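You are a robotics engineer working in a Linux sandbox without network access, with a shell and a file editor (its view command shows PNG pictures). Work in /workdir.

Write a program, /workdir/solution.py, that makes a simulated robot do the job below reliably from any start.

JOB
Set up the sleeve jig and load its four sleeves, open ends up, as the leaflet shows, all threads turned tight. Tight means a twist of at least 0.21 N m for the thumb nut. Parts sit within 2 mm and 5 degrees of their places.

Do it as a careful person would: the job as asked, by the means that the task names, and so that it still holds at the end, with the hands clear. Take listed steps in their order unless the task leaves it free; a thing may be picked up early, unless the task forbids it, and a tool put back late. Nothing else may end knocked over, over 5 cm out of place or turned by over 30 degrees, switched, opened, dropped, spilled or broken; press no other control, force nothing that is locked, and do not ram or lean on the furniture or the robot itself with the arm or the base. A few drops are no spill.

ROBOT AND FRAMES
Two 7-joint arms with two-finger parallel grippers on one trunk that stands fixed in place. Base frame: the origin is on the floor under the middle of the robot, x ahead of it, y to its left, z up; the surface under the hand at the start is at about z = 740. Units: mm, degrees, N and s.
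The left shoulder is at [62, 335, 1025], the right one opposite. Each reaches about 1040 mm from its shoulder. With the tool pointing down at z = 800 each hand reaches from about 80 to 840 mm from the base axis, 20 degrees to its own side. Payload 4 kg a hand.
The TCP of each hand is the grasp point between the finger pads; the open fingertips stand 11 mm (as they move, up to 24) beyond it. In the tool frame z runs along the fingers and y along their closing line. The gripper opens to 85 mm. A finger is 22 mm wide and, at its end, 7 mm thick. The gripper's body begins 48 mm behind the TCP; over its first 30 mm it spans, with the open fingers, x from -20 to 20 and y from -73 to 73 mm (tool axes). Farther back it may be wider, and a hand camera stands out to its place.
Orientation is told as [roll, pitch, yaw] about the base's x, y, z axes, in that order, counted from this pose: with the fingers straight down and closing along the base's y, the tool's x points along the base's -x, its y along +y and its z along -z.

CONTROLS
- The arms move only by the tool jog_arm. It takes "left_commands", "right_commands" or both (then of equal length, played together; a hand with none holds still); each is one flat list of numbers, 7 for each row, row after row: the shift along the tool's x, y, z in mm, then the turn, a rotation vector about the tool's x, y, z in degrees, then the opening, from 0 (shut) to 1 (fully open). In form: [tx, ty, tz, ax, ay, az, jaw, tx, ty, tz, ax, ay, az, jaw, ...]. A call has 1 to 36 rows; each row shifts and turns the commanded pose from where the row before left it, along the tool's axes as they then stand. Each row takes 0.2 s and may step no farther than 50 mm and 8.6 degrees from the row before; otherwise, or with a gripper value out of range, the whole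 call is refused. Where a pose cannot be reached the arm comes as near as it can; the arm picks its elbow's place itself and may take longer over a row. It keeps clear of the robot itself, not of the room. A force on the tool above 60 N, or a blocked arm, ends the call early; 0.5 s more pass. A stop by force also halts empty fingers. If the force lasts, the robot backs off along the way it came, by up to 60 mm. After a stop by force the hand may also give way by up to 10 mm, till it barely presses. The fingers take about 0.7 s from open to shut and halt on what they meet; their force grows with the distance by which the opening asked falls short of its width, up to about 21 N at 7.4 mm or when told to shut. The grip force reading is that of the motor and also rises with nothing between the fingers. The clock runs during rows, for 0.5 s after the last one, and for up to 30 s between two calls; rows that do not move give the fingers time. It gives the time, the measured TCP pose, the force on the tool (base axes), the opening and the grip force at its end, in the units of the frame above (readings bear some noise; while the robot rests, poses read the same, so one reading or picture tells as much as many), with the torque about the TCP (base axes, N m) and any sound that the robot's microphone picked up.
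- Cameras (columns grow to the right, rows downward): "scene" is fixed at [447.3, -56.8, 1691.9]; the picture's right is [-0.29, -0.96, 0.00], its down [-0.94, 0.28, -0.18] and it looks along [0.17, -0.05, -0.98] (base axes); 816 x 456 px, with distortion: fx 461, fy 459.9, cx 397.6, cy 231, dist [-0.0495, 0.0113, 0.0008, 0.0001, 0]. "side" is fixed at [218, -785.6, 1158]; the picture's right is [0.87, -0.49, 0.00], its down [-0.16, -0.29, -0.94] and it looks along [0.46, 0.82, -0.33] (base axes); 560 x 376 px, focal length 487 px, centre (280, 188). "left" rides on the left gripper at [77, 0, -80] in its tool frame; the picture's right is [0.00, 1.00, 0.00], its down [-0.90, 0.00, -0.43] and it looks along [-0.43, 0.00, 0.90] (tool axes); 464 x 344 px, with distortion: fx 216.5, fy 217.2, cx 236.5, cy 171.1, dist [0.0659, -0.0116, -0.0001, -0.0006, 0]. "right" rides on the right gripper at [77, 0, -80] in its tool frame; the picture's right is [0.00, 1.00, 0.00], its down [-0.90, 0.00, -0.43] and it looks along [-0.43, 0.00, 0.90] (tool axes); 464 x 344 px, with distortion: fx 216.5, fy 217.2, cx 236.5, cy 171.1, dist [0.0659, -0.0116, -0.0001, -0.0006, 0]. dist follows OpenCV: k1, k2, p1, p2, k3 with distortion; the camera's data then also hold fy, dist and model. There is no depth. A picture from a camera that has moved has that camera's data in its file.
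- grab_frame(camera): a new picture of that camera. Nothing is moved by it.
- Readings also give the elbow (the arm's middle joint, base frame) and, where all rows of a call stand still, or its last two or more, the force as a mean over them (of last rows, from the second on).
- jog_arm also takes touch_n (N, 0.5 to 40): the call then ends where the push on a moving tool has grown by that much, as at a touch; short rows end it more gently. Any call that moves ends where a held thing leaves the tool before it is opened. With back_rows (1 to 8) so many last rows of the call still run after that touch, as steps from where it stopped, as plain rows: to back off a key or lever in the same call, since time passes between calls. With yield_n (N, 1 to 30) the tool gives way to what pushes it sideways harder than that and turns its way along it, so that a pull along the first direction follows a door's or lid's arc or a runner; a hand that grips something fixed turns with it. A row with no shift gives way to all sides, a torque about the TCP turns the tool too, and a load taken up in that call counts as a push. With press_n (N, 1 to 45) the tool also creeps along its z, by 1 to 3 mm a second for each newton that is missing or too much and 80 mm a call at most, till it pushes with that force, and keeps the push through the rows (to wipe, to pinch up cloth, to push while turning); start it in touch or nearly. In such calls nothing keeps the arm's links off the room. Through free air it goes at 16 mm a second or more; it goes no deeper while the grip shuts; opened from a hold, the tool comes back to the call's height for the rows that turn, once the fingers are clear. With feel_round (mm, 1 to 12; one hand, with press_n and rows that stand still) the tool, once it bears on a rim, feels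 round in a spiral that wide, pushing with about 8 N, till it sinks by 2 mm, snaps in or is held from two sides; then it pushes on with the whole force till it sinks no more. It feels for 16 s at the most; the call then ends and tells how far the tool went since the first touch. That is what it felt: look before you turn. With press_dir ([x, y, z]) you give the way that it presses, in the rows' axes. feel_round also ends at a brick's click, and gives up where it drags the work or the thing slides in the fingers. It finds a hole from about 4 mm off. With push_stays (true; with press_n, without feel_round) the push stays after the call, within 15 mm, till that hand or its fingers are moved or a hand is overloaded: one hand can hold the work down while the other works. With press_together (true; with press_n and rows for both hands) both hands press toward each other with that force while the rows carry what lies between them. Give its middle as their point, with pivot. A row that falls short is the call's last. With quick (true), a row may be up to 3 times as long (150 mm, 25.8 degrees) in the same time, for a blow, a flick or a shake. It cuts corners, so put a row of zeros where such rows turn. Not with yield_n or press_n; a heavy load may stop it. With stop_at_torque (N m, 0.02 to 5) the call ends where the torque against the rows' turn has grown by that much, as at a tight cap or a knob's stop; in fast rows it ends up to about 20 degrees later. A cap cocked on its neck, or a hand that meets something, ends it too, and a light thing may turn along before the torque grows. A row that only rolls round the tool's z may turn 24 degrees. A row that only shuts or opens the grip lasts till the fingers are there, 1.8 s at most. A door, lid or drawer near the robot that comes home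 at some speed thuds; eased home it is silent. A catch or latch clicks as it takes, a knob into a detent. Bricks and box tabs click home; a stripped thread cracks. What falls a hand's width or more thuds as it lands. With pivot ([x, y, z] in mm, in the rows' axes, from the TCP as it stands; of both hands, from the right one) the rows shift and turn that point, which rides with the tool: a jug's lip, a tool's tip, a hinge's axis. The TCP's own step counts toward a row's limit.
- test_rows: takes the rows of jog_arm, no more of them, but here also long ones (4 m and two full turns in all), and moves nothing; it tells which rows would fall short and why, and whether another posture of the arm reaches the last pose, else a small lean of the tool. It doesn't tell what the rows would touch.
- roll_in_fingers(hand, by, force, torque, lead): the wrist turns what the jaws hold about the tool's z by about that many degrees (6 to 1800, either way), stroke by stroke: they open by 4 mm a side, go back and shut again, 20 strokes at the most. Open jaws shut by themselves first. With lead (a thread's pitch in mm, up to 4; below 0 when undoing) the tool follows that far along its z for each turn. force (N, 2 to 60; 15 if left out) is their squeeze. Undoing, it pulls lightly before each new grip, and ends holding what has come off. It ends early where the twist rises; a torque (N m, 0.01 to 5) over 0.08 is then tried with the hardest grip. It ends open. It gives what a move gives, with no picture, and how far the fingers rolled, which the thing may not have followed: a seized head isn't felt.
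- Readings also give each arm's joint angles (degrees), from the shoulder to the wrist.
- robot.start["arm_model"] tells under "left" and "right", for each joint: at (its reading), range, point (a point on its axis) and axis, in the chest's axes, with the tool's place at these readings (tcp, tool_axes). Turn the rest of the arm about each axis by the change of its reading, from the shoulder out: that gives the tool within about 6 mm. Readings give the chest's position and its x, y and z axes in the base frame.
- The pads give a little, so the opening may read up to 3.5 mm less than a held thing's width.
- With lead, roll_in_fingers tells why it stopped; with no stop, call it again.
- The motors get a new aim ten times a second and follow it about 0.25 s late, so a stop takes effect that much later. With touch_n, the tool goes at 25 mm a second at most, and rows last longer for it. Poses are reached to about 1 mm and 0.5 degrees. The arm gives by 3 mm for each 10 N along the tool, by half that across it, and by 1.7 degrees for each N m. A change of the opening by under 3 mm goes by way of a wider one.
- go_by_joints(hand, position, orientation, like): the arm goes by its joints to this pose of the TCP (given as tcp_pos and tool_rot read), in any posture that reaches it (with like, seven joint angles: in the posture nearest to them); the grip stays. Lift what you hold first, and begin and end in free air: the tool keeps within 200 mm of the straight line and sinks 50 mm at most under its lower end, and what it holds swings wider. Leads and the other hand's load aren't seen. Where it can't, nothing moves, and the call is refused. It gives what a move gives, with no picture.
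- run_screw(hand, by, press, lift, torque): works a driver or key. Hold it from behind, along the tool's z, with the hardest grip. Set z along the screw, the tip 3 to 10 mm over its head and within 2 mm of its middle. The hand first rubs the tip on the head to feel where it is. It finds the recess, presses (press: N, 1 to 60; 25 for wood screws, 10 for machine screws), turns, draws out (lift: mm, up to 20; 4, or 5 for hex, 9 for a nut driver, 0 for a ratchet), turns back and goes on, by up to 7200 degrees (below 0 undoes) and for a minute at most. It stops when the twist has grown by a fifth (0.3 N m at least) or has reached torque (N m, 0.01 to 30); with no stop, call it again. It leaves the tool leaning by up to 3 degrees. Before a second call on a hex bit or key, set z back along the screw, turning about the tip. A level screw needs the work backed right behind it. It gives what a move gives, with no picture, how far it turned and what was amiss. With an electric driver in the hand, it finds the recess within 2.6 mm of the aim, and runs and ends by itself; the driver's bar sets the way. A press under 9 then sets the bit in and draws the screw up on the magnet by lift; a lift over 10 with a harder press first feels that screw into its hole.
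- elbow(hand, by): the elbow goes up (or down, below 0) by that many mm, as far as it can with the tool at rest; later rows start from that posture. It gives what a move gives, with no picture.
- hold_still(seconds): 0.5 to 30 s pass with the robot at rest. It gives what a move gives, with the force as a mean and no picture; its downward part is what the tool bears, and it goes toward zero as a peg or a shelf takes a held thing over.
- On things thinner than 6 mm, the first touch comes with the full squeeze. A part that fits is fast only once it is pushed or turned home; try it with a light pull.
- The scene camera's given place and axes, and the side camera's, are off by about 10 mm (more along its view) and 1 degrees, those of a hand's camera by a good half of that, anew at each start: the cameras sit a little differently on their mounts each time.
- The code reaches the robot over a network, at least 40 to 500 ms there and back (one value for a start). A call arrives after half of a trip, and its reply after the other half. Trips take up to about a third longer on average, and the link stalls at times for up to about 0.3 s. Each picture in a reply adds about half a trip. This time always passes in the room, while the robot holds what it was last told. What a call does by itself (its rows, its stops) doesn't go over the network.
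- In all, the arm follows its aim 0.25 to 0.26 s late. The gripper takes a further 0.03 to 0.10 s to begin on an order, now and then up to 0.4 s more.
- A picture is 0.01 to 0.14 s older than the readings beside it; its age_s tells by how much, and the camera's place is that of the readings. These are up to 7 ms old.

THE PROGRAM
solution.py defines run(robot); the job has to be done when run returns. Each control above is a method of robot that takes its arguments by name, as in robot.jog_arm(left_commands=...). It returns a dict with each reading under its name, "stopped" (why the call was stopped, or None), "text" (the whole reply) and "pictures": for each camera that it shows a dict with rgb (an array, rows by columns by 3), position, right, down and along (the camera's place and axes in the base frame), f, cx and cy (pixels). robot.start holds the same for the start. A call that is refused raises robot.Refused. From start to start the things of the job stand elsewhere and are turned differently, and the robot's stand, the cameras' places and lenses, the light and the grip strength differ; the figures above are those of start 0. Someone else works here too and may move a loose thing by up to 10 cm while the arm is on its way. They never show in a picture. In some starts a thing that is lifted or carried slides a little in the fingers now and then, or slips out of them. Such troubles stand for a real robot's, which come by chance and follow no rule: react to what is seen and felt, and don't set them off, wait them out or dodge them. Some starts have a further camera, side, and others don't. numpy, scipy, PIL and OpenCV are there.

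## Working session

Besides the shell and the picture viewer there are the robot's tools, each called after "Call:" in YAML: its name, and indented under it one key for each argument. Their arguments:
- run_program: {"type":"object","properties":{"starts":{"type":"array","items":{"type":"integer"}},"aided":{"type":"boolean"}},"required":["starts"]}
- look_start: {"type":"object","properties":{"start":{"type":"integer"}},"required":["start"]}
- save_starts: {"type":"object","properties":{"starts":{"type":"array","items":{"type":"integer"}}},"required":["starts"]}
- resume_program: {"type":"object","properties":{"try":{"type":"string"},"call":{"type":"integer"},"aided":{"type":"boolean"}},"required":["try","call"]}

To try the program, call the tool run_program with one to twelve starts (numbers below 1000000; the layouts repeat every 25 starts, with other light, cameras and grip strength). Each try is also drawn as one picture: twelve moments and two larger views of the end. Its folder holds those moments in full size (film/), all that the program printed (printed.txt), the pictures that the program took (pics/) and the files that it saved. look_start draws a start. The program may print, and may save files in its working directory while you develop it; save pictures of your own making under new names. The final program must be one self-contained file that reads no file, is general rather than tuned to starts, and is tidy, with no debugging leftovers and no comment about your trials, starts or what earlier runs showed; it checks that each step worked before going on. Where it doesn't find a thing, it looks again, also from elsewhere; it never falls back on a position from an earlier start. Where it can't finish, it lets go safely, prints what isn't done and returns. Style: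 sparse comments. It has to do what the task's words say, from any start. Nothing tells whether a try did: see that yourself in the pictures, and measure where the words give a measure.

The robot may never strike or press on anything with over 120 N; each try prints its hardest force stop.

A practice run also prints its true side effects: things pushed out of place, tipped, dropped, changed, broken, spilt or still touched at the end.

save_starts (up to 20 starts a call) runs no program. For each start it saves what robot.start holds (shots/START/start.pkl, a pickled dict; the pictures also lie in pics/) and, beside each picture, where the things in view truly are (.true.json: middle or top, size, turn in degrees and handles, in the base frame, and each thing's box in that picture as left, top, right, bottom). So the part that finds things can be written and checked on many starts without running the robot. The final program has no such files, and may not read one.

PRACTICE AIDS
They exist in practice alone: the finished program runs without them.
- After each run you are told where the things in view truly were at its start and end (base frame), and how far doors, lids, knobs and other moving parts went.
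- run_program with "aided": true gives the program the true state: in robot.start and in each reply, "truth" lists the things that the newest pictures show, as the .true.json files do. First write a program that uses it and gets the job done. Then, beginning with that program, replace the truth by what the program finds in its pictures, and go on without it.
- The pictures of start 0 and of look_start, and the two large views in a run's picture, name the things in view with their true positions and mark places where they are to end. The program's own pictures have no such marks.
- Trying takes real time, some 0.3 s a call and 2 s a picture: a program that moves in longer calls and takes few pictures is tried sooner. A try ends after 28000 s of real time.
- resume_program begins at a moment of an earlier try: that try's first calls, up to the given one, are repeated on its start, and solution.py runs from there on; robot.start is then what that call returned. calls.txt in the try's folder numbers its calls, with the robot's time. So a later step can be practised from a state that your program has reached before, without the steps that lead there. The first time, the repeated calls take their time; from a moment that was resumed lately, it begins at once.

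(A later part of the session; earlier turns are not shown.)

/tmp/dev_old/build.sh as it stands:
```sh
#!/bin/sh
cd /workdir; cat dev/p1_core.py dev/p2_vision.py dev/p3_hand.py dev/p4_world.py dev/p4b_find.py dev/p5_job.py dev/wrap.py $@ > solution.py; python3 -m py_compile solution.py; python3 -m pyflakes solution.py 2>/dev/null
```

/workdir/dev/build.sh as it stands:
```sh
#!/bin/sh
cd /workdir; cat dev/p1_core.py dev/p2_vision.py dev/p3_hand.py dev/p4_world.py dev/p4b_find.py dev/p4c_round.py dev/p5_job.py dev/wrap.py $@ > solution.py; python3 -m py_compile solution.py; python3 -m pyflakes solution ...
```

```bash
cd /workdir; cat dev/p4b_find.py dev/p4c_round.py
```

```text
def filled(views, kind, pose):
    """The part of the thing's body that shows its colour, in the view where that is largest."""
    return max(view.share(kind.colour, pose(0.8 * kind.surface)) for view in views)


def hidden(point, eye, solids):
    sight = np.linspace(point, eye, 60)
    return any(solid.distance(sight).min() < 0 for solid in solids)


def sightings(view, kind, solids):
    """Where patches of this part's colour, and of no more than its size, meet the solids; the largest first."""
    for pixel, area in sorted(blobs(view, kind.colour), key=lambda blob: -blob[1]):
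        line = view.camera.pos + np.arange(40, 700, 2)[:, None] * view.ray(pixel)
        hit = (np.min([solid.distance(line + -min(kind.radius, 9) * Z) for solid in solids], 0) < 0).argmax()
        offset = view.camera.local(line[hit])
        size = area / view.focal.prod() * offset[2] ** 3 / norm(offset)
        if hit and 0.15 < size / (kind.width * max(kind.height, 20)) < 2.6:
            yield line[hit]


def fit_near(views, kind, pose, reach):
    """Fits a part that has at most slid or rolled along the level that it is on."""
    yaws = steps(12, 3) if abs(pose.axis[2]) < 0.95 else [0]
    poses = [pose.nudged(np.r_[0, 0, 0, 0, 0, yaw]) for yaw in yaws]
    _, pose = search(views, kind.outline, poses, grid(steps(reach, 1), steps(reach, 1), [0]))
    return refine(views, kind.outline, pose, [3, 3, 0.3, 0.3, 0.3, 3 * (len(yaws) > 1)])


def fit_standing(view, kind, place, bench):
    """The score and pose of a part that stands on the bench where the view shows this place."""
    pose, support = fit_near([view], kind, Pose(view.on_level(view.project(place), bench + kind.height / 2)), 6)
    return support * filled([view], kind, pose), pose


def fit_bridge(views, guess):
    poses = [guess.nudged(np.r_[0, 0, 0, pitch, 0, yaw], guess.rot).turned(roll * Y)
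             for roll in steps(45, 15) for pitch in (-5, 0, 5) for yaw in (-1, 0, 1)]
    _, pose = search(views, BRIDGE.outline, poses, grid(steps(6, 2), steps(6, 3), steps(12, 4)) @ guess.rot.T)
    return refine(views, BRIDGE.outline, pose, [4, 4, 4, 3, 8, 2], pose.rot)


def spot_bridge(views, jig, leaflet):
    def allowed(places):
        return (leaflet.distance(places) > 12) & (jig.local(places)[..., 1] > OTHER_STATION)
    chart = Chart(views, jig.pos, jig.pos[2] + BENCH + 20)
    score, pose = chart.best_match([(0, 0, 9, 135)], [(-24, 0, 4, 135), (24, 0, 4, 135), (0, 156, 12, 5), (0, -156, 12, 5)],
                                   np.arange(-90, 90, 2), allowed)
    return pose if score > 0.25 else None


def spot_leaflet(chart, jig):
    """The middle of the leaflet's lower edge."""
    def allowed(places):
        local = jig.local(places)
        return (local[..., 0] > 70) & (np.abs(local[..., 1]) < 200)
    score, pose = chart.best_match([(8, 0, 6, 200), (50, 0, 20, 180)], [(-6, 0, 4, 200), (6, 225, 4, 10), (6, -225, 4, 10)],
                                   np.arange(-24, 25, 1.5), allowed)
    return pose if score > 0.2 else None


def fit_holder(views, jig):
    _, pose = search(views, holder_outline, [jig @ Pose(HOLDER)], grid(steps(24, 1.5), steps(24, 1.5), [0]))
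    return refine(views, holder_outline, pose, [3, 3, 0.5, 0, 0, 2])


def fit_held(view, load):
    """The held part's pose in the tool frame, allowing for a slide or a twist between the pads."""
    kind, tool = load.kind, view.tool
    pads = Pose([0, 0, 14])
    poses = [tool @ pads.turned(tilt * Y) @ pads.inverse() @ load.pose for tilt in steps(24, 3)]
    spread = np.array([2, 0.4, 2, 5, 1.5, 0.3] if kind is BRIDGE else [1, 0.4, 1.5, 0.5, 1.5, 0.5])
    best = refine([view], kind.outline, tool @ load.pose, spread, tool.rot)
    _, slid = search([view], kind.outline, poses, grid(steps(8, 1), [0], steps(12, 1)) @ tool.rot.T)
    other = refine([view], kind.outline, slid, spread, tool.rot)
    pose, support = other if other[1] > best[1] + 0.08 else best
    return tool.inverse() @ pose, support


class Patch:
    """The patches of a part's colour that a view shows near a place."""

    def __init__(self, view, kind, place):
        self.view, self.kind = view, kind
        reach = int((kind.height / 2 + 35) * view.focal[0] / max(view.camera.local(place)[2], 50))
        self.corner = np.clip(np.round(view.project(place)).astype(int) - reach, 0, view.size - 1)
        window = np.s_[self.corner[1]:self.corner[1] + 2 * reach, self.corner[0]:self.corner[0] + 2 * reach]
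        self.free = view.free[window]
        _, labels, stats, middles = cv2.connectedComponentsWithStats((view.colours[kind.colour][window] & self.free).astype(np.uint8))
        weight = stats[:, 4] / (1 + (3 * norm(middles + self.corner - view.project(place)) / reach) ** 2)
        weight[0] = 0
        self.mask = (labels == weight.argmax()) & (labels > 0)
        self.ray = view.ray(middles[weight.argmax()] + self.corner) if self.mask.sum() > 30 else None

    def overlap(self, pose):
        body = np.zeros(self.mask.shape, np.uint8)
        pixels = self.view.project(pose(0.97 * self.kind.surface)) - self.corner
        cv2.fillConvexPoly(body, cv2.convexHull(np.round(8 * pixels).astype(np.int32)), 1, shift=3)
        body = (body > 0) & self.free
        return (body & self.mask).sum() / max((body | self.mask).sum(), 1)


def openness(views, kind, pose):
    """How much darker the middle of the end at +z is than the metal beside it; None if no view faces that end."""
    top, total, weights = kind.height / 2, 0.0, 0.0
    middle = pose(np.vstack([ring(share * kind.bore, top, 8)[:, :3] for share in (0.2, 0.5)]))
    face = pose(ring((kind.bore + kind.radius) / 2, top, 24)[:, :3])
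    for view in views:
        facing = unit(view.camera.pos - pose(top * Z)) @ pose.axis
        if facing > 0.3 and view.sees(middle).all():
            inner, outer = (np.median(view.at(view.raw.max(-1), view.project(points))) + 8 for points in (middle, face))
            total, weights = total + facing ** 2 * np.log(outer / inner), weights + facing ** 2
    return total / weights if weights else None


def fit_round(views, kind, place):
    """A round part's pose, however it rests, from close views; and a score. Its ends may be swapped."""
    patches = [patch for patch in (Patch(view, kind, place) for view in views) if patch.ray is not None]
    if len(patches) < 2:
        return Pose(place), 0.0
    across = [np.eye(3) - np.outer(patch.ray, patch.ray) for patch in patches]
    centre = np.linalg.solve(sum(across) + 0.01 * np.eye(3),
                             sum(a @ patch.view.camera.pos for a, patch in zip(across, patches)) + 0.01 * place)

    def overlap(pose):
        return np.mean([patch.overlap(pose) for patch in patches])
    axes = [Z] + [turn(yaw * Z) @ turn(tilt * Y) @ Z for tilt, step in ((30, 45), (60, 30), (90, 15)) for yaw in range(0, 360, step)]
    starts = []
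    for pose in sorted((Pose(centre, frame_along(axis)) for axis in axes), key=overlap, reverse=True):
        if all(abs(pose.axis @ other.axis) < 0.85 for other in starts):
            starts.append(pose)
    fits = []
    for start in starts[:5] + [Pose(centre)]:
        twist = minimize(lambda t: -overlap(start.nudged(np.r_[t, 0], start.rot)), np.zeros(5), method="Nelder-Mead",
                         options={"initial_simplex": np.vstack([np.zeros(5), np.diag([4, 4, 4, 12, 12])]), "maxfev": 120}).x
        rough = start.nudged(np.r_[twist, 0], start.rot)
        for pose in (rough, rough.turned(180 * X)):
            _, pose = search(views, kind.outline, [pose], grid(*[steps(2, 1)] * 3))
            pose, support = refine(views, kind.outline, pose, [2, 2, 2, 6, 6, 0], pose.rot)
            fits.append((pose, support * overlap(pose)))
    return max(fits, key=lambda fit: fit[1])


def settled(views, kind, pose, levels):
    """The pose made square with the level that the part rests on, if the pictures allow that."""
    tilt = 90 * round(angle(pose.axis, Z) / 90)
    square = resting(kind, flat(pose.pos), tilt, bearing(pose.axis))
    floor = min(levels, key=lambda z: abs(square.pos[2] + z - pose.pos[2]))
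    square = square + floor * Z
    if angle(square.axis, pose.axis) > 16 or norm(square.pos - pose.pos) > 5:
        return pose
    square, support = refine(views, kind.outline, square, [3, 3, 0, 0, 0, 6])
    return square if support > 0.75 * refine(views, kind.outline, pose, np.zeros(6), spans=(1.2,))[1] else pose


def open_end_lead(views, kind, pose):
    """How much more the end at +z looks open than the other one."""
    ends = [openness(views, kind, end) for end in (pose, pose.turned(180 * X))]
    _dbg('ends', ends)
    first, second = (0.45 if end is None else end for end in ends)
    return first - second
```

```bash
cd /workdir; head -c 29000 dev/p5_job.py
```

```text
class Workplace:
    """What is known of the bench, and how the hands move and look about on it."""

    def __init__(self, robot):
        self.hands = self.right, self.left = Hand(robot, "right"), Hand(robot, "left")
        self.jig = self.holder = self.leaflet = self.chart = None
        self.fixed, self.loose, self.fallen = [], [], set()
        self.slots = ([Slot(NESTS[colour], y, POCKET_FLOOR, 0, 0, 38) for y, colour, _ in STATIONS]
                      + [Slot(BRIDGE, 0, POST_SHOULDER, STUD_TOP, 0, 26)]
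                      + [Slot(NUT, y, BRIDGE_TOP, STUD_TOP, BRIDGE_TOP, 4) for y in POSTS]
                      + [Slot(SLEEVES[metal], y, NEST_FLOOR, BRIDGE_TOP, BRIDGE_TOP, 50) for y, _, metal in STATIONS])

    @property
    def bench(self):
        return self.jig.pos[2] + BENCH

    def things(self):
        return self.loose + [slot.thing for slot in self.slots if slot.thing]

    def solids(self, but=None):
        return self.fixed + [thing for thing in self.things() if thing is not but]

    def missing(self, kind):
        return sum(slot.kind is kind for slot in self.slots) > sum(thing.kind is kind for thing in self.things())

    def route(self, hand, goal):
        """The lowest way to the goal that keeps the hand and its load clear of everything."""
        start, solids = hand.aim, self.solids()
        if not solids:
            return [goal]
        cloud = hand_cloud(round(max(hand.jaw, hand.opening)))
        if hand.load:
            cloud = np.vstack([cloud, hand.load.pose(hand.load.kind.surface)])

        def room(pose):
            return gaps(pose(cloud), solids, 20.0).min()
        ends = [(pose.pos, room(pose)) for pose in (start, goal)]

        def shortfall(pose):
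            return min([16.0] + [gap - 1.5 + 0.1 * norm(pose.pos - end) for end, gap in ends]) - room(pose)
        routes = [[goal]]
        for back, rise in itertools.product((0, 90), (0, 25, 55, 90, 140)):
            level = max(start.pos[2], goal.pos[2]) + rise
            via = [hand.drawn_in(pose + (level - pose.pos[2]) * Z + -back * X) for pose in (start, goal)]
            routes.append([pose for pose, end in zip(via, (start, goal)) if norm(pose.pos - end.pos) > 3] + [goal])
        best = (np.inf, None)
        for goals in routes:
            best = min(best, (max(map(shortfall, hand.course(goals, 16))), goals), key=lambda option: option[0])
            if best[0] <= 0:
                break
        if best[0] > 9:
            raise Setback("there is no clear way for the hand")
        return best[1]

    def park(self, hand):
        if not hand.parked:
            hand.move(*self.route(hand, Pose([330, 430 * hand.side, 1000], tool_rot(90 * hand.side))))
            hand.parked = True

    def travel(self, hand, goal):
        self.park(self.left if hand is self.right else self.right)
        hand.parked = False
        hand.move(*self.route(hand, goal))

    def look_from(self, hand, pose):
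        self.travel(hand, hand.drawn_in(pose))
        return hand.look()

    def look_down(self, hand, place, yaw=90):
        hand.jaw = 85.0
        return self.look_from(hand, Pose(place, tool_rot(hand.side * yaw)))

    def stances(self, hand, point, directions):
        """(direction, tool pose) for those directions from which the camera gets a clear, close look at the point."""
        solids = [solid for solid in self.solids() if solid.distance(point) > 0]
        for direction in directions:
            for distance in (135, 170, 210, 260):
                tool = hand.peering(point, direction, distance)
                if hand.reaches(tool) and gaps(tool(hand_cloud(85)), self.solids(), 20.0).min() > 14:
                    if not hidden(point + 12 * direction, tool(hand.eye), solids):
                        yield direction, tool
                    break

    def look_round(self, point, count):
        """Close views of the point from sides that are well apart, with the hand that took them."""
        directions = [turn(yaw * Z) @ turn(slope * Y) @ Z for slope in (48, 26) for yaw in range(0, 360, 30)]
        options = {hand: list(self.stances(hand, point, directions)) for hand in self.hands}
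        hand = max(self.hands, key=lambda hand: len(options[hand]) - 5 * hand.parked)
        chosen = options[hand][:1]
        while len(chosen) < min(count, len(options[hand])):
            chosen.append(max(options[hand], key=lambda option: min(angle(option[0], other) for other, _ in chosen)))
        hand.jaw = 85.0
        tools = sorted((tool for _, tool in chosen), key=hand.winding, reverse=hand.winding(hand.aim) > 160)
        return hand, [self.look_from(hand, tool) for tool in tools]

    def find_jig(self):
        for place in ((560, -60, 1020), (560, -280, 1020), (520, 120, 1020), (420, -100, 1060), (640, -200, 1040)):
            view = self.look_down(self.right, place)
            self.jig = spot_jig(view, SURFACE - BENCH)
            if self.jig:
                self.lay_out(self.jig @ Pose(HOLDER), self.jig @ Pose([170, 0, BENCH]))
                return view
        raise Setback("the jig was not found")

    def lay_out(self, holder, leaflet_edge):
        self.holder, self.leaflet = holder, leaflet_solid(leaflet_edge)
        self.fixed = fixtures(self.jig, holder) + [self.leaflet, leaflet_solid(self.jig @ Pose([170, -570, BENCH]))]

    def calibrate(self, hand, views, stances):
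        for extra, needed in ((stances, 0.62), (((150, 20), (60, 25), (240, 15)), 0.45)):
            for winding, lean in extra:
                rot = hand.facing(self.jig.pos, winding, lean)
                views.append(self.look_from(hand, Pose(self.jig.pos - 125 * rot[:, 2], rot)))
            hand.mount, hand.jig, agreement = calibrate(views, self.jig, hand is self.left)
            _dbg('calibrated', hand.name, hand.mount, hand.jig.pos, bearing(hand.jig.rot[:, 0]), agreement)
            for view in views:
                view.remount(hand.mount)
            if agreement > needed:
                return
        raise Setback(f"the {hand.name} camera could not be calibrated on the jig")

    def get_bearings(self):
        right = [self.find_jig(), self.look_down(self.right, self.jig([-20, 170, 215]))]
        self.calibrate(self.right, right, ((200, 10), (110, 35), (20, 10), (20, 35)))
        self.jig = self.right.jig
        holder_view = self.look_down(self.right, self.jig(HOLDER) + 140 * Z)
        left = [self.look_down(self.left, self.jig([-20, 220, 215]))]
        self.calibrate(self.left, left, ((200, 20), (110, 35), (25, 20)))
        views = right + left + [holder_view]
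        self.chart = Chart(views, self.jig.pos, self.bench + 3)
        holder, support = fit_holder([holder_view], self.jig)
        edge = spot_leaflet(self.chart, self.jig)
        _dbg('holder', self.jig.local(holder.pos), support, 'leaflet', edge and self.jig.local(edge.pos))
        self.lay_out(holder, edge or self.jig @ Pose([170, 0, BENCH]))
        self.read_holder(holder_view)
        self.take_stock(views)

    def read_holder(self, view):
        for hole in HOLDER_HOLES:
            pose = self.holder @ Pose(hole + (HOLE_FLOOR + 32.5) * Z)
            kind = SLEEVES["copper" if filled([view], SLEEVES["copper"], pose) > 0.25 else "aluminium"]
            support = fit_near([view], kind, pose, 1)[1]
            _dbg('hole', kind.name, support, filled([view], SLEEVES["copper"], pose))
            if support > 0.25 and self.is_new(pose.pos, kind):
                self.loose.append(Thing(kind, pose))

    def is_new(self, place, kind):
        return self.missing(kind) and all(thing.distance(place) > 6 for thing in self.things() if thing.kind is kind)

    def suspects(self, view, kind):
        """Places at which the view shows an unaccounted patch of this part's colour."""
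        alike = {"brass": ("brass", "copper"), "aluminium": ("aluminium", "grey")}.get(kind.colour, (kind.colour,))
        known = [thing for thing in self.things() if thing.kind.colour in alike]
        known += self.fixed[1:] if kind.colour == "aluminium" else []
        for place in sightings(view.without(solid.corners(3) for solid in known), kind, self.fixed):
            if self.leaflet.distance(place) > 10 and self.jig.local(place)[1] > OTHER_STATION and norm(place - self.jig.pos) < 550:
                yield place

    def notice(self, views):
        """Forgets loose things whose places show bare bench, and adds missing ones that stand on it."""
        for view, thing in itertools.product(views, self.loose):
            if thing.kind.width > 10 and view.share("bench", thing.pose(0.6 * thing.kind.surface)) > 0.75 and thing in self.loose:
                _dbg('gone', thing.kind.name, thing.pose.pos)
                self.loose.remove(thing)
        kinds = [kind for kind in (*NESTS.values(), NUT) if self.missing(kind) and kind not in self.fallen]
        found = [(*fit_standing(view, kind, place, self.bench), kind) for view in views for kind in kinds
                 for place in self.suspects(view, kind)]
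        for score, pose, kind in sorted(found, key=lambda fit: -fit[0]):
            if score > 0.33 and self.is_new(pose.pos, kind):
                _dbg('noticed', kind.name, pose.pos, score)
                self.loose.append(Thing(kind, pose))

    def take_stock(self, views):
        self.notice(views)
        if self.missing(BRIDGE):
            guess = spot_bridge(views, self.jig, self.leaflet)
            pose, support = fit_bridge(views, guess) if guess else (None, 0)
            _dbg('bridge', pose and pose.pos, pose and turn_of(pose.rot), support)
            if support > 0.42:
                self.loose.append(Thing(BRIDGE, pose))

    def inspect(self, kind, place):
        """Finds out from all round how a part rests near this place, and which is its open end."""
        def clear(view, point):
            return view.past(self.solids(), point).without(thing.corners(1.5) for thing in self.things() if thing.kind is kind)
        hand, views = self.look_round(place, 3)
        pose, score = fit_round([clear(view, place) for view in views], kind, place)
        _dbg('inspected', kind.name, place, pose.pos, pose.axis, score, _truth(kind, pose))
        if score < 0.18:
            return
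        levels = self.jig.pos[2] + np.array([BENCH, PLATE_TOP, POCKET_FLOOR, 0, BRIDGE_TOP, HOLDER[2]])
        views = [clear(view, pose.pos) for view in views]
        pose = settled(views, kind, pose, levels)
        if kind is not NUT:
            for end in (pose, pose.turned(180 * X)):
                if abs(open_end_lead(views, kind, pose)) < 0.35 or kind in SLEEVES.values():
                    face = end(kind.height / 2 * Z)
                    toward = [unit(turn(yaw * Z) @ end.axis + rise * Z) for rise in (0.55, 0.9) for yaw in (0, 25, -25)]
                    for _, tool in itertools.islice(self.stances(hand, face, toward if end.axis[2] > -0.4 else []), 1):
                        views.append(clear(self.look_from(hand, tool), face))
            if open_end_lead(views, kind, pose) < 0:
                pose = pose.turned(180 * X)
        _dbg('rests', pose.pos, pose.axis, _truth(kind, pose))
        self.loose.append(Thing(kind, pose))

    def search_for(self, kind, hint):
        """Looks over the bench, beginning at the hint, until no part of this kind is missing."""
        lookouts = [(self.right, -20, 120, 90), (self.right, -20, -110, 90), (self.right, 30, -60, 180), (self.right, -150, -60, 20),
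                    (self.right, 60, 60, 10), (self.left, -20, 200, 90), (self.left, 30, 200, 170), (self.left, -150, 200, 20),
                    (self.left, -20, 0, 90), (self.left, 60, 60, 10)]
        if hint is not None:
            x, y, _ = self.jig.local(hint)
            hand = min(self.hands, key=lambda hand: hand.parked)
            lookouts[:0] = [(hand, min(x, 60), y, 90), (hand, min(x, 60), y, 200)]
        if kind in SLEEVES.values() and kind not in self.fallen:
            self.read_holder(self.look_down(self.right, self.holder.pos + 140 * Z))
        views, tried = [], []
        for hand, x, y, yaw in lookouts:
            if not self.missing(kind):
                return
            views.append(self.look_down(hand, self.jig([x, y, 190]), yaw))
            self.take_stock(views)
            for place in list(self.suspects(views[-1], kind))[:2] if kind is not BRIDGE else ():
                if self.missing(kind) and all(norm(place - other) > 25 for other in tried):
                    tried.append(place)
                    self.inspect(kind, place)

    def examine(self, thing, view):
        """Corrects a loose thing's pose from a close view."""
        kind, needed = thing.kind, 0.3
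        clear = view.past(self.solids(thing), thing.pose.pos)
        if kind is BRIDGE:
            _, pose = search([view], kind.outline, [thing.pose], grid(steps(4, 1), steps(110, 2), [0]) @ thing.pose.rot.T)
            pose, support = refine([view], kind.outline, pose, [3, 3, 0.7, 1, 1, 2], pose.rot)
        elif norm(self.holder.local(thing.pose.pos)) < 40 and thing.pose.axis[2] > 0.99:
            pose, support = refine([view], kind.outline, thing.pose, [0.5, 0.5, 0.2, 0.7, 0.7, 0], floor=self.holder.pos[2])
            needed = 0.15
        else:
            pose, support = fit_near([clear], kind, thing.pose, 9)
        bore = openness([view], kind, pose) if kind in NESTS.values() and pose.axis[2] > 0.9 else None
        _dbg('examined', kind.name, pose.pos, pose.axis, support, filled([clear], kind, pose), bore, _truth(kind, pose))
        if support < needed or filled([clear], kind, pose) < 0.2 or (bore is not None and bore < 0.2):
            self.loose.remove(thing)
            raise Setback(f"the {kind.name} is not as it was seen")
        thing.pose = pose
        self.notice([view])


class Job(Workplace):
    APPROACH = 65.0
    THREAD_LEAD = 1.25
    ATTEMPTS = 9

    def __init__(self, robot):
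        super().__init__(robot)
        self.hint, self.failed_grips = None, []

    def ways_in(self, hand, slot, load):
        """The tool poses in which the hand can seat its load."""
        if slot.kind is NUT and abs(load.pose.pos[0]) > 2.2:
            return []
        return [tool for tool in seatings(hand.jig @ slot.seat, load)
                if lean_of(tool) < slot.max_lean and lowest_fingertip(tool, 0) > hand.jig.pos[2] + slot.rim - 1
                and hand.reaches(tool + slot.depth * Z)]

    def detour(self, hand, slot, load):
        """The cost of the setting down and gripping anew that this hold would call for."""
        return 0 if self.ways_in(hand, slot, load) else 150 + 1.5 * best_rest(load)

    def plan_grip(self, slot):
        """The cheapest (hand, thing, tool pose, width, opening) for fetching a part to the slot."""
        options = []
        for thing in self.loose:
            if thing.kind is slot.kind:
                in_the_way = thing.kind in NESTS.values() and self.fixed[1].distance(thing.pose.pos * [1, 1, 0] + self.bench * Z) < 0.1
                options += [(cost - 600 * in_the_way, thing, tool, span) for tool, span, cost in grasps(thing)]
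        best, detours = (np.inf, None), {}
        for (cost, thing, tool, span), hand in itertools.product(sorted(options, key=lambda option: option[0]), self.hands):
            if cost > best[0]:
                break
            if not hand.reaches(tool):
                continue
            load = held(thing, tool)
            key = (hand.name, *np.round(load.pose.axis, 2), *np.round(load.pose.pos))
            if key not in detours:
                detours[key] = self.detour(hand, slot, load)
            cost += detours[key] + 12 * hand.parked + 0.04 * abs(hand.winding(tool) - hand.winding(hand.aim))
            cost += 0.01 * norm(tool.pos - hand.aim.pos) + sum(
                80 * (norm(tool.pos - other.pos) < 15 and norm(turn_of(tool.rot @ other.rot.T)) < 25) for other in self.failed_grips)
            for spare, extra in ((18, 0), (11, 12), (6, 30)):
                if cost + extra < best[0]:
                    opening = round(span + spare)
                    sweep = np.vstack([tool(hand_cloud(opening) - back * Z) for back in (0, 22, 44, self.APPROACH)])
                    total = cost + extra + crowding(sweep, self.solids(thing))
                    best = min(best, (total, (hand, thing, tool, span, opening)), key=lambda option: option[0])
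        if best[1] is None:
            raise Setback(f"the {slot.kind.name} cannot be gripped where it is")
        _dbg('grip plan', best[1][0].name, best[1][2].pos, *yaw_and_lean(best[1][2].rot), best[1][3:], best[0], 'slant', angle(held(*best[1][1:3]).pose.axis, -Z))
        return best[1]

    def pick(self, slot):
        for _ in range(3):
            hand, thing, tool, span, opening = self.plan_grip(slot)
            hand.jaw, before, self.hint = opening, thing.pose, thing.pose.pos
            self.failed_grips.append(tool)
            self.examine(thing, self.look_from(hand, tool + -self.APPROACH * tool.axis))
            self.failed_grips.pop()
            tool = thing.pose @ before.inverse() @ tool
            if norm(thing.pose.pos - before.pos) < 6 and crowding(tool(hand_cloud(opening)), self.solids(thing)) < np.inf:
                break
        else:
            raise Setback(f"the {slot.kind.name} keeps changing its place")
        self.failed_grips.append(tool)
        hand.move(tool + -32 * tool.axis)
        self.loose.remove(thing)
        if hand.feel(tool, 5) and norm(hand.pose.pos - tool.pos) > 3:
            raise Setback(f"the fingers met something beside the {slot.kind.name}")
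        hand.shut()
        if not -3.5 < hand.opening - span < 3:
            raise Setback(f"the fingers missed the {slot.kind.name}")
        self.failed_grips.pop()
        hand.load = held(thing, hand.pose)
        hand.move(hand.aim + 40 * Z, step=12)
        return hand

    def roomiest(self, hand, tools):
        cloud = hand_cloud(round(hand.opening + 9))
        costs = [crowding(tool(cloud), self.solids()) + 0.05 * abs(hand.winding(tool) - hand.winding(hand.aim))
                 + 0.5 * lean_of(tool) + 0.1 * max(0, norm(hand.to_wrist(tool)) - 650) for tool in tools]
        return tools[np.argmin(costs)] if min(costs, default=np.inf) < np.inf else None

    def let_go(self, hand):
        hand.open(min(hand.opening + 9, 85))
        hand.move(hand.aim + 55 * unit(Z - hand.aim.axis), step=20)

    def clearings(self, kind):
        """Places on bare bench, the best for setting this part down first."""
        places = self.jig(grid(np.arange(-220, 61, 28), np.arange(-280, 400, 28), [BENCH]))
        area = (grid(steps(30, 10), steps(160, 20), [0]) if kind is BRIDGE
                else np.vstack([ring(radius, 0, 12)[:, :3] for radius in (12, 32, 52)]))
        room = [min(gaps(place + area + 5 * Z, self.solids()[1:], 45.0)) if self.chart.is_bare(place + area) else -np.inf
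                for place in places]
        costs = 0.12 * norm(places - [500, 0, self.bench]) - room
        return [places[i] for i in np.argsort(costs) if room[i] > -20]

    def set_aside(self, hand):
        """Puts the held part on the bench, as nearly upright as this hold allows."""
        load, kind = hand.load, hand.load.kind
        if kind in SLEEVES.values() or kind is BRIDGE or abs(load.pose.axis[2]) < 0.95:
            load.pose = fit_held(hand.look(), load)[0]
        tilt = best_rest(load)

        def erectable(pose):
            return any(hand.reaches(tool) and hand.reaches(tool + -self.APPROACH * tool.axis) and tool.rot[2, 0] > 0
                       for tool, _, _ in side_grasps(kind, pose, self.bench + 1, (42,)) if abs(tool.rot[2, 1]) < 0.1)
        for place in self.clearings(kind)[:40]:
            spots = [resting(kind, place, tilt, yaw) for yaw in (range(0, 360, 20) if tilt == 90 else [0])]
            tool = self.roomiest(hand, [tool for spot in spots if tilt != 90 or erectable(spot) for drop in (0, 2, 6)
                                        for tool in seatings(spot + drop * Z, load) if hand.reaches(tool)
                                        and lowest_fingertip(tool, hand.opening) < self.bench + 2 + 99 * (drop == 0)])
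            if tool:
                _dbg('set aside', tilt, place, *yaw_and_lean(tool.rot))
                self.travel(hand, tool + 22 * Z)
                hand.feel(tool + -9 * Z, 2.5, 3)
                pose = tool @ load.pose
                self.let_go(hand)
                self.loose.append(Thing(kind, pose + (self.bench - lowest(kind, pose)) * Z))
                return
        raise Setback(f"there is no room to set the {kind.name} down")

    def sight(self, hand, slot):
        """Measures the held part and its seat in one picture; returns the tool pose that joins them."""
        view = hand.look()
        before = hand.load.pose
        hand.load.pose, support = fit_held(view, hand.load)
        covers = [thing.corners(1) for thing in [Thing(slot.kind, hand.pose @ hand.load.pose)] + self.things()
                  if thing.pose.pos[2] > self.jig.pos[2] + 10]
        jig, agreement = refine([view.without(covers)], jig_outline, hand.jig, [0.7, 0.7, 0.1, 0, 0, 0.1])
        seat = (jig if agreement > 0.4 else hand.jig) @ slot.seat
        _dbg('held', slot.kind.name, hand.load.pose.pos - before.pos, turn_of(hand.load.pose.rot @ before.rot.T), support,
             _truth(slot.kind, hand.pose @ hand.load.pose), 'jig', jig.pos - hand.jig.pos, bearing(jig.rot[:, 0]), agreement)
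        tool = nearest_seating(seat, hand.load, hand.aim)
        if not self.ways_in(hand, slot, hand.load) or crowding(tool(hand_cloud(round(hand.opening))) + 2 * Z, self.solids()) == np.inf:
            raise Setback(f"the {slot.kind.name} has slid too far in the fingers")
        return tool

    def push_down(self, hand, tool, slack):
        """Lowers the part until it bears; True if it is then within `slack` of its seat."""
        gap = np.inf
        for force in (5, 9, 12, 12):
            hand.feel(hand.aim + (tool.pos[2] - 5 - hand.aim.pos[2]) * Z, force, 3)
            before, gap = gap, hand.pose.pos[2] - tool.pos[2]
            _dbg('gap', gap, hand.force)
            if gap < slack or gap > before - 0.5:
                break
        return gap < slack

    def seat(self, hand, slot, tool):
        slack = slot.depth + 1 if slot.kind is NUT else 3.5 if slot.kind in SLEEVES.values() else 2.0
        self.travel(hand, tool + (slot.depth + 14) * Z)
        for attempt in range(3):
            tool = self.sight(hand, slot)
            above = tool + (slot.depth + 3) * Z
            hand.move(above)
            hand.settle(above)
            if self.push_down(hand, tool, slack):
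                return
            if slot.kind is BRIDGE or attempt:
                hand.wiggle(1.0 + 0.4 * attempt) if slot.kind is BRIDGE else hand.feel_for_hole(4)
                if self.push_down(hand, tool, slack):
                    return
            hand.move(hand.aim + (above.pos[2] + 11 - hand.aim.pos[2]) * Z, step=8)
        raise Setback(f"the {slot} does not go in")

    def tighten(self, hand):
        for _ in range(6):
            rolled = hand.screw(self.THREAD_LEAD, 0.32)
            hand.shut()
            if abs(hand.opening - NUT.width) > 4:
                raise Setback("the thumb nut has left its stud")
            tight = hand.resists(0.26)
            _dbg('rolled', rolled, hand.pose.pos, tight, hand.torque * 100)
            if tight:
                return
        raise Setback("the thumb nut does not get tight")

    def is_seated(self, hand, slot, views):
        kind, seat, rim = slot.kind, hand.jig @ slot.seat, hand.jig.pos[2] + slot.rim - 1
        top = seat((kind.height / 2 - 3) * Z)
        views = [view.past(self.solids(slot.thing), top) for view in views] if kind is not BRIDGE else views
        _, pose = search(views, kind.outline, [seat], grid([0], [0], np.arange(-9, 25)), rim)
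        pose, support = refine(views, kind.outline, pose, [0.4, 0.4, 3, 0.5, 0.5, 0.1], floor=rim)
        shown = pose(0.8 * kind.surface)
        colour = max(view.share(kind.colour, shown[shown[:, 2] > rim + 2]) for view in views)
        _dbg('seated?', slot, pose.pos - seat.pos, support, colour, _truth(kind, pose))
        return support > 0.3 and colour > 0.3 and norm(pose.pos - seat.pos) < (5 if kind in SLEEVES.values() else 2.5)

    def confirm(self, hand, slot):
        """Books the slot as filled if the part is seen in it, from here or else from round about."""
        seat = self.jig @ slot.seat
        slot.thing = Thing(slot.kind, seat)
        if not self.is_seated(hand, slot, [hand.look()]):
            hand, views = self.look_round(seat(slot.kind.height / 2 * Z), 2)
            if not self.is_seated(hand, slot, views):
                slot.thing, self.hint = None, seat.pos
                self.fallen.add(slot.kind)
                raise Setback(f"the {slot} is not seated")

    def fill(self, slot):
        """One go at a slot: it is filled, or a part for it is put down better placed."""
        if self.missing(slot.kind):
            self.search_for(slot.kind, self.hint)
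            self.hint = None
        if not any(thing.kind is slot.kind for thing in self.loose):
            raise Setback(f"no {slot.kind.name} was found")
        hand = self.pick(slot)
        tool = self.roomiest(hand, self.ways_in(hand, slot, hand.load))
        if tool is None:
            return self.set_aside(hand)
        self.seat(hand, slot, tool)
        if slot.kind is NUT:
            self.tighten(hand)
        self.let_go(hand)
        self.confirm(hand, slot)

    def recover(self):
        """Leaves both hands empty and in free air."""
        for hand in self.hands:
            if hand.load:
                try:
                    hand.move(hand.aim + 20 * Z, step=10)
                    self.set_aside(hand)
                except Setback as setback:
                    print(setback)
            if hand.lost:
                self.fallen.add(hand.lost)
                self.hint, hand.lost = hand.pose.pos, None
            if not hand.load and hand.pose.pos[2] < self.bench + 140:
                hand.open(min(max(hand.opening + 8, hand.jaw) if hand.jaw == 0 else hand.jaw, 85))
                hand.move(hand.drawn_in(hand.aim + 50 * unit(Z - hand.aim.axis)), step=20)

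    def do(self):
        self.get_bearings()
        for slot in self.slots:
            self.work_on(slot)

    def work_on(self, slot):
        for _ in range(self.ATTEMPTS):
            try:
                _dbg('-----', slot)
                self.fill(slot)
            except Setback as setback:
                print(f"{slot}: {setback}")
                self.recover()
            if slot.thing:
                return
        raise Setback(f"gave up on the {slot}")

    def finish(self):
        for hand in self.hands:
            self.park(hand)
        undone = [str(slot) for slot in self.slots if not slot.thing]
        print("Not done: " + "; ".join(undone) if undone else "The jig is set up and loaded.")


def run(robot):
    job = Job(robot)
    try:
        job.do()
    except Setback as setback:
        print(setback)
    job.finish()
```

```bash
cd /workdir; tail -c +29001 dev/p5_job.py
```

```text
(no output)
```

```bash
cd /workdir; sh dev/build.sh; cat dev/exp1.py; cat dev/off.py; cat /tmp/t23.py; nproc; free -g
```

```text
def _things():
    t = _REC.truth; return t['things'] if isinstance(t, dict) else t
def _real_run(robot):
    job = Job(robot); R, L = job.hands
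    job.get_bearings(); J = job.jig
    first = J.pos[1] > -100
    job.travel(R, Pose(J([-100, -60, 100]), tool_rot(-60)))
    if first:
        def rows(k, **o):
            R.read(robot.jog_arm(right_commands=[float(v) for r in k for v in (*r, 0, 0, 0, 1)], **o))
        for s in (1, -1) * 3: rows([(0, 0, 3 * s)] * 5 + [(0, 0, 0)], touch_n=5)
        for s in (1, -1) * 3: rows([(0.3 * s, 0, 0), (0, 0, 0)])
        for s in (1, -1) * 3: rows([(0, 0, 2 * s), (0, 0, 0)])
        for s in (1, -1) * 2: rows([(0, 0, 0)] * 4, press_n=6, press_dir=[0, 0, s])
        for s in (1, -1) * 2: rows([(0, 0, 0)] * 4, press_n=6, press_dir=[0, 0, s], yield_n=3)
        R.lose_aim(); R.move(R.aim + 10 * Z)
    drops = ([(7, (-150, -130), 25), (8, (-150, -20), 25), (9, (-40, -100), 5), (0, (-130, 90), 40), (1, (-44, 10), 10), (5, (-200, 150), 50)] if first else
             [(8, (-170, -100), 25), (7, (-20, 10), 10), (10, (-52, -90), 5), (0, (-46, 60), 0), (1, (-140, 40), 50), (2, (-62, 120), 20)])
    for k, (x, y), lean in drops:
        for _ in range(2):
            try:
                hand = job.pick(job.slots[k])
                kind = hand.load.kind
                p = J([x, y, 85 + kind.height / 2]); job.travel(hand, hand.drawn_in(Pose(p, hand.facing(p, 90, lean))))
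                hand.open(70); job.loose.append(Thing(kind, Pose(J([x, y, -30]))))
                job.loose[-1].kind = NUT
                hand.play([hand.aim] * 5)
                break
            except Setback as e:
                _dbg(e); job.recover()
        job.loose = [t for t in job.loose if t.pose.pos[2] != J([0, 0, -30])[2] and not (t.kind is NUT and abs(t.pose.pos[2] - 755) < 1)]
    T = {}
    for hand, x, y, yaw in ((R, -60, 120, 90), (R, -60, -110, 90), (R, -150, -60, 20), (L, -60, 150, 90)):
        job.look_down(hand, J([x, y, 215]), yaw)
        for q in _things(): T[q['name'], tuple(q['centre'])] = q
    for q in T.values(): _dbg(q['name'], J.local(q['centre']), q['tilt'], q['yaw'])
    for q in T.values():
        c = np.array(q['centre']); l = J.local(c)
        if (q['tilt'] > 8 or (abs(l[0]) < 60 and abs(l[1]) < 150)) and c[2] > 700 and 'bridge' not in q['name']:
            hand = R if c[1] < 30 else L
            for w in (20, 110, 200, 290):
                r = hand.facing(c, w, 0); p = Pose(c - 85 * r[:, 2] + 55 * r[:, 0], r); p.pos[2] = max(p.pos[2], J.pos[2] + 68)
                if hand.reaches(p):
                    try: hand.jaw = 60; job.look_from(hand, p)
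                    except Setback as e: _dbg(e)
import sys,glob,pickle,cv2,numpy as np,time
def code(*names):
    g={'__name__':'sol'}
    exec(compile(''.join(open('/workdir/dev/'+n).read() for n in names),'sol','exec'),g); return g
np.set_printoptions(precision=2,suppress=True,linewidth=200)
def frames(run,g):
    """[(call number, hand, picture, tool pose, opening)] and the log"""
    log=pickle.load(open(f'/workdir/runs/{run}/log.pkl','rb'))
    files=[f for f in sorted(glob.glob(f'/workdir/runs/{run}/pics/*.png'),key=lambda f:int(f.split('/')[-1].split('_')[0])) if not f.split('/')[-1].startswith('000_')]
    out=[]; last=log[0][2]
    for n,(name,k,rep) in enumerate(log):
        if 'left_tcp_pos' in rep: last=rep
        if name=='grab_frame':
            h=k['camera']; pic=dict(rep['pictures'][h]); f=files[len(out)]; pic['rgb']=cv2.imread(f)[:,:,::-1].copy(); pic['file']=f
            if h not in('left','right'): out.append((n,h,pic,None,None)); continue
            rot=g['Rotation'].from_euler('xyz',last[h+'_tool_rot'],degrees=True).as_matrix()@g['TOOL_DOWN']
            out.append((n,h,pic,g['Pose'](last[h+'_tcp_pos'],rot),last[h+'_opening']))
    return out,log
def things(log,upto=None):
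    T={}
    for name,k,rep in log[:upto]:
        t=rep.get('truth')
        if t:
            for q in (t['things'] if isinstance(t,dict) else t): T[q['name'],tuple(q['centre'])]=q
    return list(T.values())
def show(v,items=(),sc=2,mask=False):
    im=cv2.resize(np.clip(v.raw[:,:,::-1],0,255).astype(np.uint8),None,fx=sc,fy=sc,interpolation=cv2.INTER_CUBIC)
    if mask:
        cs,_=cv2.findContours(cv2.resize(v.free.astype(np.uint8),im.shape[1::-1],interpolation=0),cv2.RETR_LIST,cv2.CHAIN_APPROX_NONE); cv2.drawContours(im,cs,-1,(0,255,255),1)
    for o,p in items:
        for u in v.trace(o,p)[1]: cv2.circle(im,(int(round((u[0]+.5)*sc-.5)),int(round((u[1]+.5)*sc-.5))),1 if sc>2 else 0,(255,0,255),-1)
    return im
def colours(v):
    im=np.zeros(v.raw.shape,np.uint8)
    for k,c in dict(bench=(0,90,0),grey=(200,200,200),brass=(0,255,255),copper=(0,120,255),red=(0,0,255),blue=(255,0,0)).items(): im[v.colours[k]]=c
    return im
def tile(ims,cols,out='/tmp/m.png'):
    h=max(i.shape[0] for i in ims); w=max(i.shape[1] for i in ims)
    W=np.zeros((h*((len(ims)+cols-1)//cols),w*cols,3),np.uint8)
    for k,i in enumerate(ims): W[h*(k//cols):h*(k//cols)+i.shape[0],w*(k%cols):w*(k%cols)+i.shape[1]]=i
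    cv2.imwrite(out,W)
"""offline planning on true layouts"""
import sys,json; sys.path.insert(0,'/workdir/dev')
from off import *
g=code('p1_core.py','p2_vision.py','p3_hand.py','p4_world.py','p4b_find.py','p4c_round.py','p5_job.py'); globals().update({k:v for k,v in g.items() if k[0]!='_'})
g['_dbg']=lambda *a: LOG.append(a); g['_truth']=lambda *a:''; LOG=[]
K={k.name:k for k in (*NESTS.values(),*SLEEVES.values(),NUT,BRIDGE)}
class R: pass
def world(s):
    r=R(); r.start=pickle.load(open(f'/workdir/shots/{s}/start.pkl','rb'))
    job=Job(r); T={}
    for f in glob.glob(f'/workdir/shots/{s}/pics/*.true.json'):
        t=json.load(open(f)); t=t['things'] if isinstance(t,dict) else t
        for q in t: T[q['name'],tuple(q['centre'])]=q
    T=list(T.values())
    sl=np.mean([q['centre'] for q in T if 'sleeve' in q['name']],0)
    job.jig=Pose([sl[0]-10,sl[1]+225,785])
    lf=min([q for q in T if q['name']=='leaflet' and abs(q['centre'][1]-job.jig.pos[1])<200] or [dict(centre=job.jig([308,0,0]),yaw=-90)],key=lambda q:abs(q['centre'][1]-job.jig.pos[1]))
    job.lay_out(job.jig@Pose(HOLDER),Pose([lf['centre'][0]-97,lf['centre'][1],740],turn((lf['yaw']+90)*Z)))
    for h in job.hands: h.jig=job.jig
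    job.right.parked=True
    for q in T:
        if q['name'] in K:
            k=K[q['name']]; p=Pose(q['centre'])
            if k is BRIDGE:
                p=p.turned((q['yaw']+90)*Z)
                if q['tilt']>20: p=p.turned(-q['tilt']*Y)
            job.loose.append(Thing(k,p))
    return job
if __name__=='__main__':
  for s in map(int,sys.argv[1:]):
    job=world(s); print('start',s,job.jig.pos)
    for slot in job.slots:
        t=time.time()
        try:
            hand,thing,tool,span,op=job.plan_grip(slot); c=LOG[-1][-3]
        except Setback as e: print('   ',slot,e,[job.jig.local(t.pose.pos) for t in job.loose if t.kind is slot.kind]); continue
        hand.load=held(thing,tool); hand.aim=tool; hand.opening=span; job.loose.remove(thing)
        for h in job.hands: h.parked=h is not hand
        w=job.roomiest(hand,job.ways_in(hand,slot,hand.load))
        if c>60 or w is None or time.time()-t>2: print('   ',slot,hand.name,job.jig.local(thing.pose.pos),'lean',round(lean_of(tool)),'op',op,'cost',round(c),'direct',w is not None,round(time.time()-t,1))
        if w is not None: hand.aim=w
        slot.thing=Thing(slot.kind,job.jig@slot.seat); hand.load=None
2
               total        used        free      shared  buff/cache   available
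Mem:               3           0           3           0           0           3
Swap:              0           0           0
```

Call:
run_program:
  starts: [5,8]
  aided: true

```text
start 5: the program ran to its end; ended at 952 s after 363 calls; force stops 0; side effects: none; picture: runs/010_start5/film.png
truly, at the start (base frame, mm): blue nest middle [522.0, -8.0, 753.0], turned 126.0 degrees; aluminium sleeve middle [593.0, -465.0, 778.0], turned 90.0 degrees; red nest middle [473.0, -88.0, 753.0], turned 47.0 degrees; copper sleeve middle [593.0, -425.0, 778.0], turned 90.0 degrees; blue nest middle [741.0, -39.0, 753.0], turned -60.0 degrees; aluminium sleeve middle [637.0, -425.0, 778.0], turned 90.0 degrees; red nest middle [503.0, -160.0, 753.0], turned -32.0 degrees; copper sleeve middle [637.0, -465.0, 778.0], turned 90.0 degrees; guide bridge middle [740.0, -220.0, 759.0], turned -90.0 degrees; thumb nut middle [672.0, 129.0, 748.0], turned -106.0 degrees; thumb nut middle [573.0, -3.0, 748.0], turned -68.0 degrees
truly, at the end (base frame, mm): blue nest middle [605.0, -146.0, 786.0], turned 126.0 degrees; aluminium sleeve middle [593.0, -465.0, 778.0], turned 90.0 degrees; red nest middle [605.0, -294.0, 786.0], turned 17.0 degrees; copper sleeve middle [593.0, -425.0, 778.0], turned 90.0 degrees; blue nest middle [605.0, -250.0, 786.0], turned -90.0 degrees; aluminium sleeve middle [637.0, -425.0, 778.0], turned 90.0 degrees; red nest middle [605.0, -190.0, 786.0], turned 103.0 degrees; copper sleeve middle [637.0, -465.0, 778.0], turned 90.0 degrees; guide bridge middle [604.0, -220.0, 814.0], turned -90.0 degrees; thumb nut middle [468.0, 1.0, 748.0], turned -75.0 degrees; thumb nut middle [605.0, -92.0, 827.0], turned -174.0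 degrees; gripper body middle [598.0, -615.0, 769.0], turned -90.0 degrees
15.36 [-4.5  0.3 27. ]
[292 804] gap 16.26 [0.2 0.  1.1]
[293 806] gap 16.26 [-0.5  0.2  0.8]
[295 807] held thumb nut [-2.2  0.3  1.1] [0. 0. 0.] 0.89 truth-est [-0.5 -1.1  2.1] tilt 1 yaw -74.0 jig [0. 0. 0.] -0.05 0.0
thumb nut 128 mm left of the middle: the thumb nut has slid too far in the fingers
[296 809] set aside 0 [468.6   3.4 740. ] 90.0 [ 2.1 -0.2  0. ]
[302 824] ----- thumb nut 128 mm left of the middle
[302 824] grip plan left [468.6   3.4 765.3] 90.0 [ 0. -0.  0.] (28.0, 46) 19.27 slant 0.0
[304 828] examined thumb nut [468.1   0.7 747.9] [ 0. -0.  1.] 0.74 1.0 None truth-est [-0.1  1.3  0.1] tilt 0 yaw -74.0
[310 841] held thumb nut [ 0.1 -0.5 -0.7] [-0.1  2.4  0. ] 0.69 truth-est [-0.6  1.6 -0.3] tilt 0 yaw -74.0 jig [ 0.1  0.4 -0. ] -0.05 0.98
[316 850] gap 14.9 [-4.   0.2 25.6]
[317 851] gap 14.9 [-3.8  0.2 25.4]
[319 853] held thumb nut [-0.2  0.3 -1.6] [ 0. -1. -0.] 0.56 truth-est [-0.3  1.2  0.1] tilt 1 yaw -75.0 jig [-0.1  0.5  0. ] -0.05 0.95
[325 861] gap 16.48 [-7.   5.5 28.9]
[326 863] gap 16.48 [-6.5  5.2 28.5]
[328 881] gap 16.48 [ 0.  -0.4  1.8]
[329 883] gap 16.48 [ 0.2 -0.3  1. ]
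[331 884] held thumb nut [-2.8 -0.1  1.6] [-0.1 -0.4  0. ] 0.86 truth-est [-0.9 -1.6  1.9] tilt 1 yaw -73.0 jig [0.1 0.4 0. ] -0.05 0.98
thumb nut 128 mm left of the middle: the thumb nut has slid too far in the fingers
[332 887] set aside 0 [468.6   3.4 740. ] 90.0 [ 0.9 -0.2  0. ]
[338 902] ----- thumb nut 128 mm left of the middle
[338 902] grip plan left [468.6   3.4 765.3] 90.0 [ 0. -0.  0.] (28.0, 46) 19.22 slant 0.0
[340 906] examined thumb nut [468.5   1.9 747.9] [ 0. -0.  1.] 0.79 1.0 None truth-est [-0.5  1.1  0.1] tilt 0 yaw -75.0
[346 920] held thumb nut [-1.9 -0.1  1.9] [-0.1 -0.1  0. ] 0.77 truth-est [ 0.2 -0.7  2.8] tilt 0 yaw -75.0 jig [-0.2  0.5 -0. ] -0.05 0.96
[352 928] gap 11.69 [0.1 0.6 0. ]
[353 930] gap 11.99 [-0.2  0.9  0.7]
[355 932] held thumb nut [-2.2 -0.5 -1.3] [-0.1 -1.9 -0. ] 0.77 truth-est [-1.  -2.5  2.6] tilt 0 yaw -75.0 jig [ 0.2  0.5 -0. ] -0.06 0.95
thumb nut 128 mm left of the middle: the thumb nut has slid too far in the fingers
[356 934] set aside 0 [468.6   3.4 740. ] 90.0 [-2.  -0.2  0. ]
gave up on the thumb nut 128 mm left of the middle
Not done: thumb nut 128 mm left of the middle; thumb nut 128 mm right of the middle; aluminium sleeve 74 mm left of the middle; copper sleeve 30 mm left of the middle; aluminium sleeve 30 mm right of the middle; copper sleeve 74 mm right of the middle
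real time 1471 cpu 88

start 8: the program ran to its end; ended at 324 s after 137 calls; force stops 0; side effects: none; picture: runs/010_start8/film.png
truly, at the start (base frame, mm): blue nest middle [664.0, 63.0, 753.0], turned 175.0 degrees; aluminium sleeve middle [643.0, -415.0, 778.0], turned 90.0 degrees; red nest middle [577.0, 171.0, 753.0], turned -76.0 degrees; copper sleeve middle [643.0, -375.0, 778.0], turned 90.0 degrees; blue nest middle [518.0, -72.0, 753.0], turned 46.0 degrees; aluminium sleeve middle [687.0, -375.0, 778.0], turned 90.0 degrees; red nest middle [453.0, -5.0, 753.0], turned 70.0 degrees; copper sleeve middle [687.0, -415.0, 778.0], turned 90.0 degrees; guide bridge middle [753.0, -84.0, 754.0], turned -84.0 degrees; thumb nut middle [835.0, -196.0, 748.0], turned -103.0 degrees; thumb nut middle [522.0, 211.0, 748.0], turned -117.0 degrees
truly, at the end (base frame, mm): blue nest middle [655.0, -200.0, 786.0], turned -138.0 degrees; aluminium sleeve middle [643.0, -415.0, 778.0], turned 90.0 degrees; red nest middle [655.0, -244.0, 786.0], turned -106.0 degrees; copper sleeve middle [643.0, -375.0, 778.0], turned 90.0 degrees; blue nest middle [655.0, -96.0, 786.0], turned -180.0 degrees; aluminium sleeve middle [687.0, -375.0, 778.0], turned 90.0 degrees; red nest middle [655.0, -140.0, 786.0], turned -50.0 degrees; copper sleeve middle [687.0, -415.0, 778.0], turned 90.0 degrees; guide bridge middle [755.0, -83.0, 755.0], turned -84.0 degrees; thumb nut middle [835.0, -196.0, 748.0], turned -103.0 degrees; thumb nut middle [522.0, 211.0, 748.0], turned -117.0 degrees; gripper body middle [648.0, -565.0, 769.0], turned -90.0 degrees
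le
[94 228] grip plan left [465.8 -10.2 763.9] -160.0 [ 18.5 -50.7   0. ] (22.0, 40) 101.63 slant 36.0
[96 234] examined blue nest [490.7   1.1 750.7] [-0.9 -0.4  0. ] 0.6 1.0 None truth-est [ 1.3 -1.1  0.3] tilt 90 yaw 110.0
[103 252] held blue nest [ 0.5  0.7 -0.4] [-0.   0.3  0. ] 0.4 truth-est [ 1.  -0.4 -1.3] tilt 2 yaw -138.0 jig [ 0.6 -0.3  0. ] 0.02 0.73
[109 259] gap 1.82 [-0.1 -1.6  1.5]
[112 262] seated? blue nest 30 mm right of the middle [-0.  -0.   0.4] 0.64 1.0 truth-est [ 0.6 -1.5  0.3] tilt 0 yaw -138.0
[112 262] ----- red nest 74 mm right of the middle
[112 262] grip plan right [573.3 173.  778.7] -15.0 [-2.6 -9.6  0. ] (22.0, 40) 29.14 slant 10.0
[115 274] examined red nest [577.2 171.8 752.7] [-0. -0.  1.] 0.86 0.85 1.13 truth-est [-0.2 -0.8  0.3] tilt 0 yaw -76.0
[121 287] held red nest [-1.1  0.2  0.9] [-0.1  0.1  0. ] 0.88 truth-est [-1.1  0.5  0.9] tilt 0 yaw -106.0 jig [ 0.2 -0.3  0. ] -0.02 0.75
[124 292] gap -0.63 [ 1.  -0.5  0.5]
[127 295] seated? red nest 74 mm right of the middle [-0.3 -0.3  0.3] 0.66 1.0 truth-est [ 0.5 -0.7 -0.1] tilt 0 yaw -106.0
[127 295] ----- guide bridge
[127 295] grip plan right [747.8 -80.9 773.1] -86.11 [-10.1 -20.9   0. ] (30.0, 36) 198.18 slant 24.11
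[129 303] examined guide bridge [752.8 -83.5 753.9] [-0.6 -0.1  0.8] 0.71 1.0 None truth-est [ 0.2 -0.5  0.1] tilt 42 yaw -84.0
guide bridge: the fingers missed the guide bridge
[134 313] ----- guide bridge
[136 315] bridge [757.1 -98.4 748. ] [ 0.7 55.9  8.2] 0.51
guide bridge: the guide bridge cannot be gripped where it is
[136 315] ----- guide bridge
guide bridge: the guide bridge cannot be gripped where it is
[136 315] ----- guide bridge
guide bridge: the guide bridge cannot be gripped where it is
[136 315] ----- guide bridge
guide bridge: the guide bridge cannot be gripped where it is
[136 315] ----- guide bridge
guide bridge: the guide bridge cannot be gripped where it is
[136 315] ----- guide bridge
guide bridge: the guide bridge cannot be gripped where it is
[136 315] ----- guide bridge
guide bridge: the guide bridge cannot be gripped where it is
[136 315] ----- guide bridge
guide bridge: the guide bridge cannot be gripped where it is
gave up on the guide bridge
Not done: guide bridge; thumb nut 128 mm left of the middle; thumb nut 128 mm right of the middle; aluminium sleeve 74 mm left of the middle; copper sleeve 30 mm left of the middle; aluminium sleeve 30 mm right of the middle; copper sleeve 74 mm right of the middle
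real time 412 cpu 68
```

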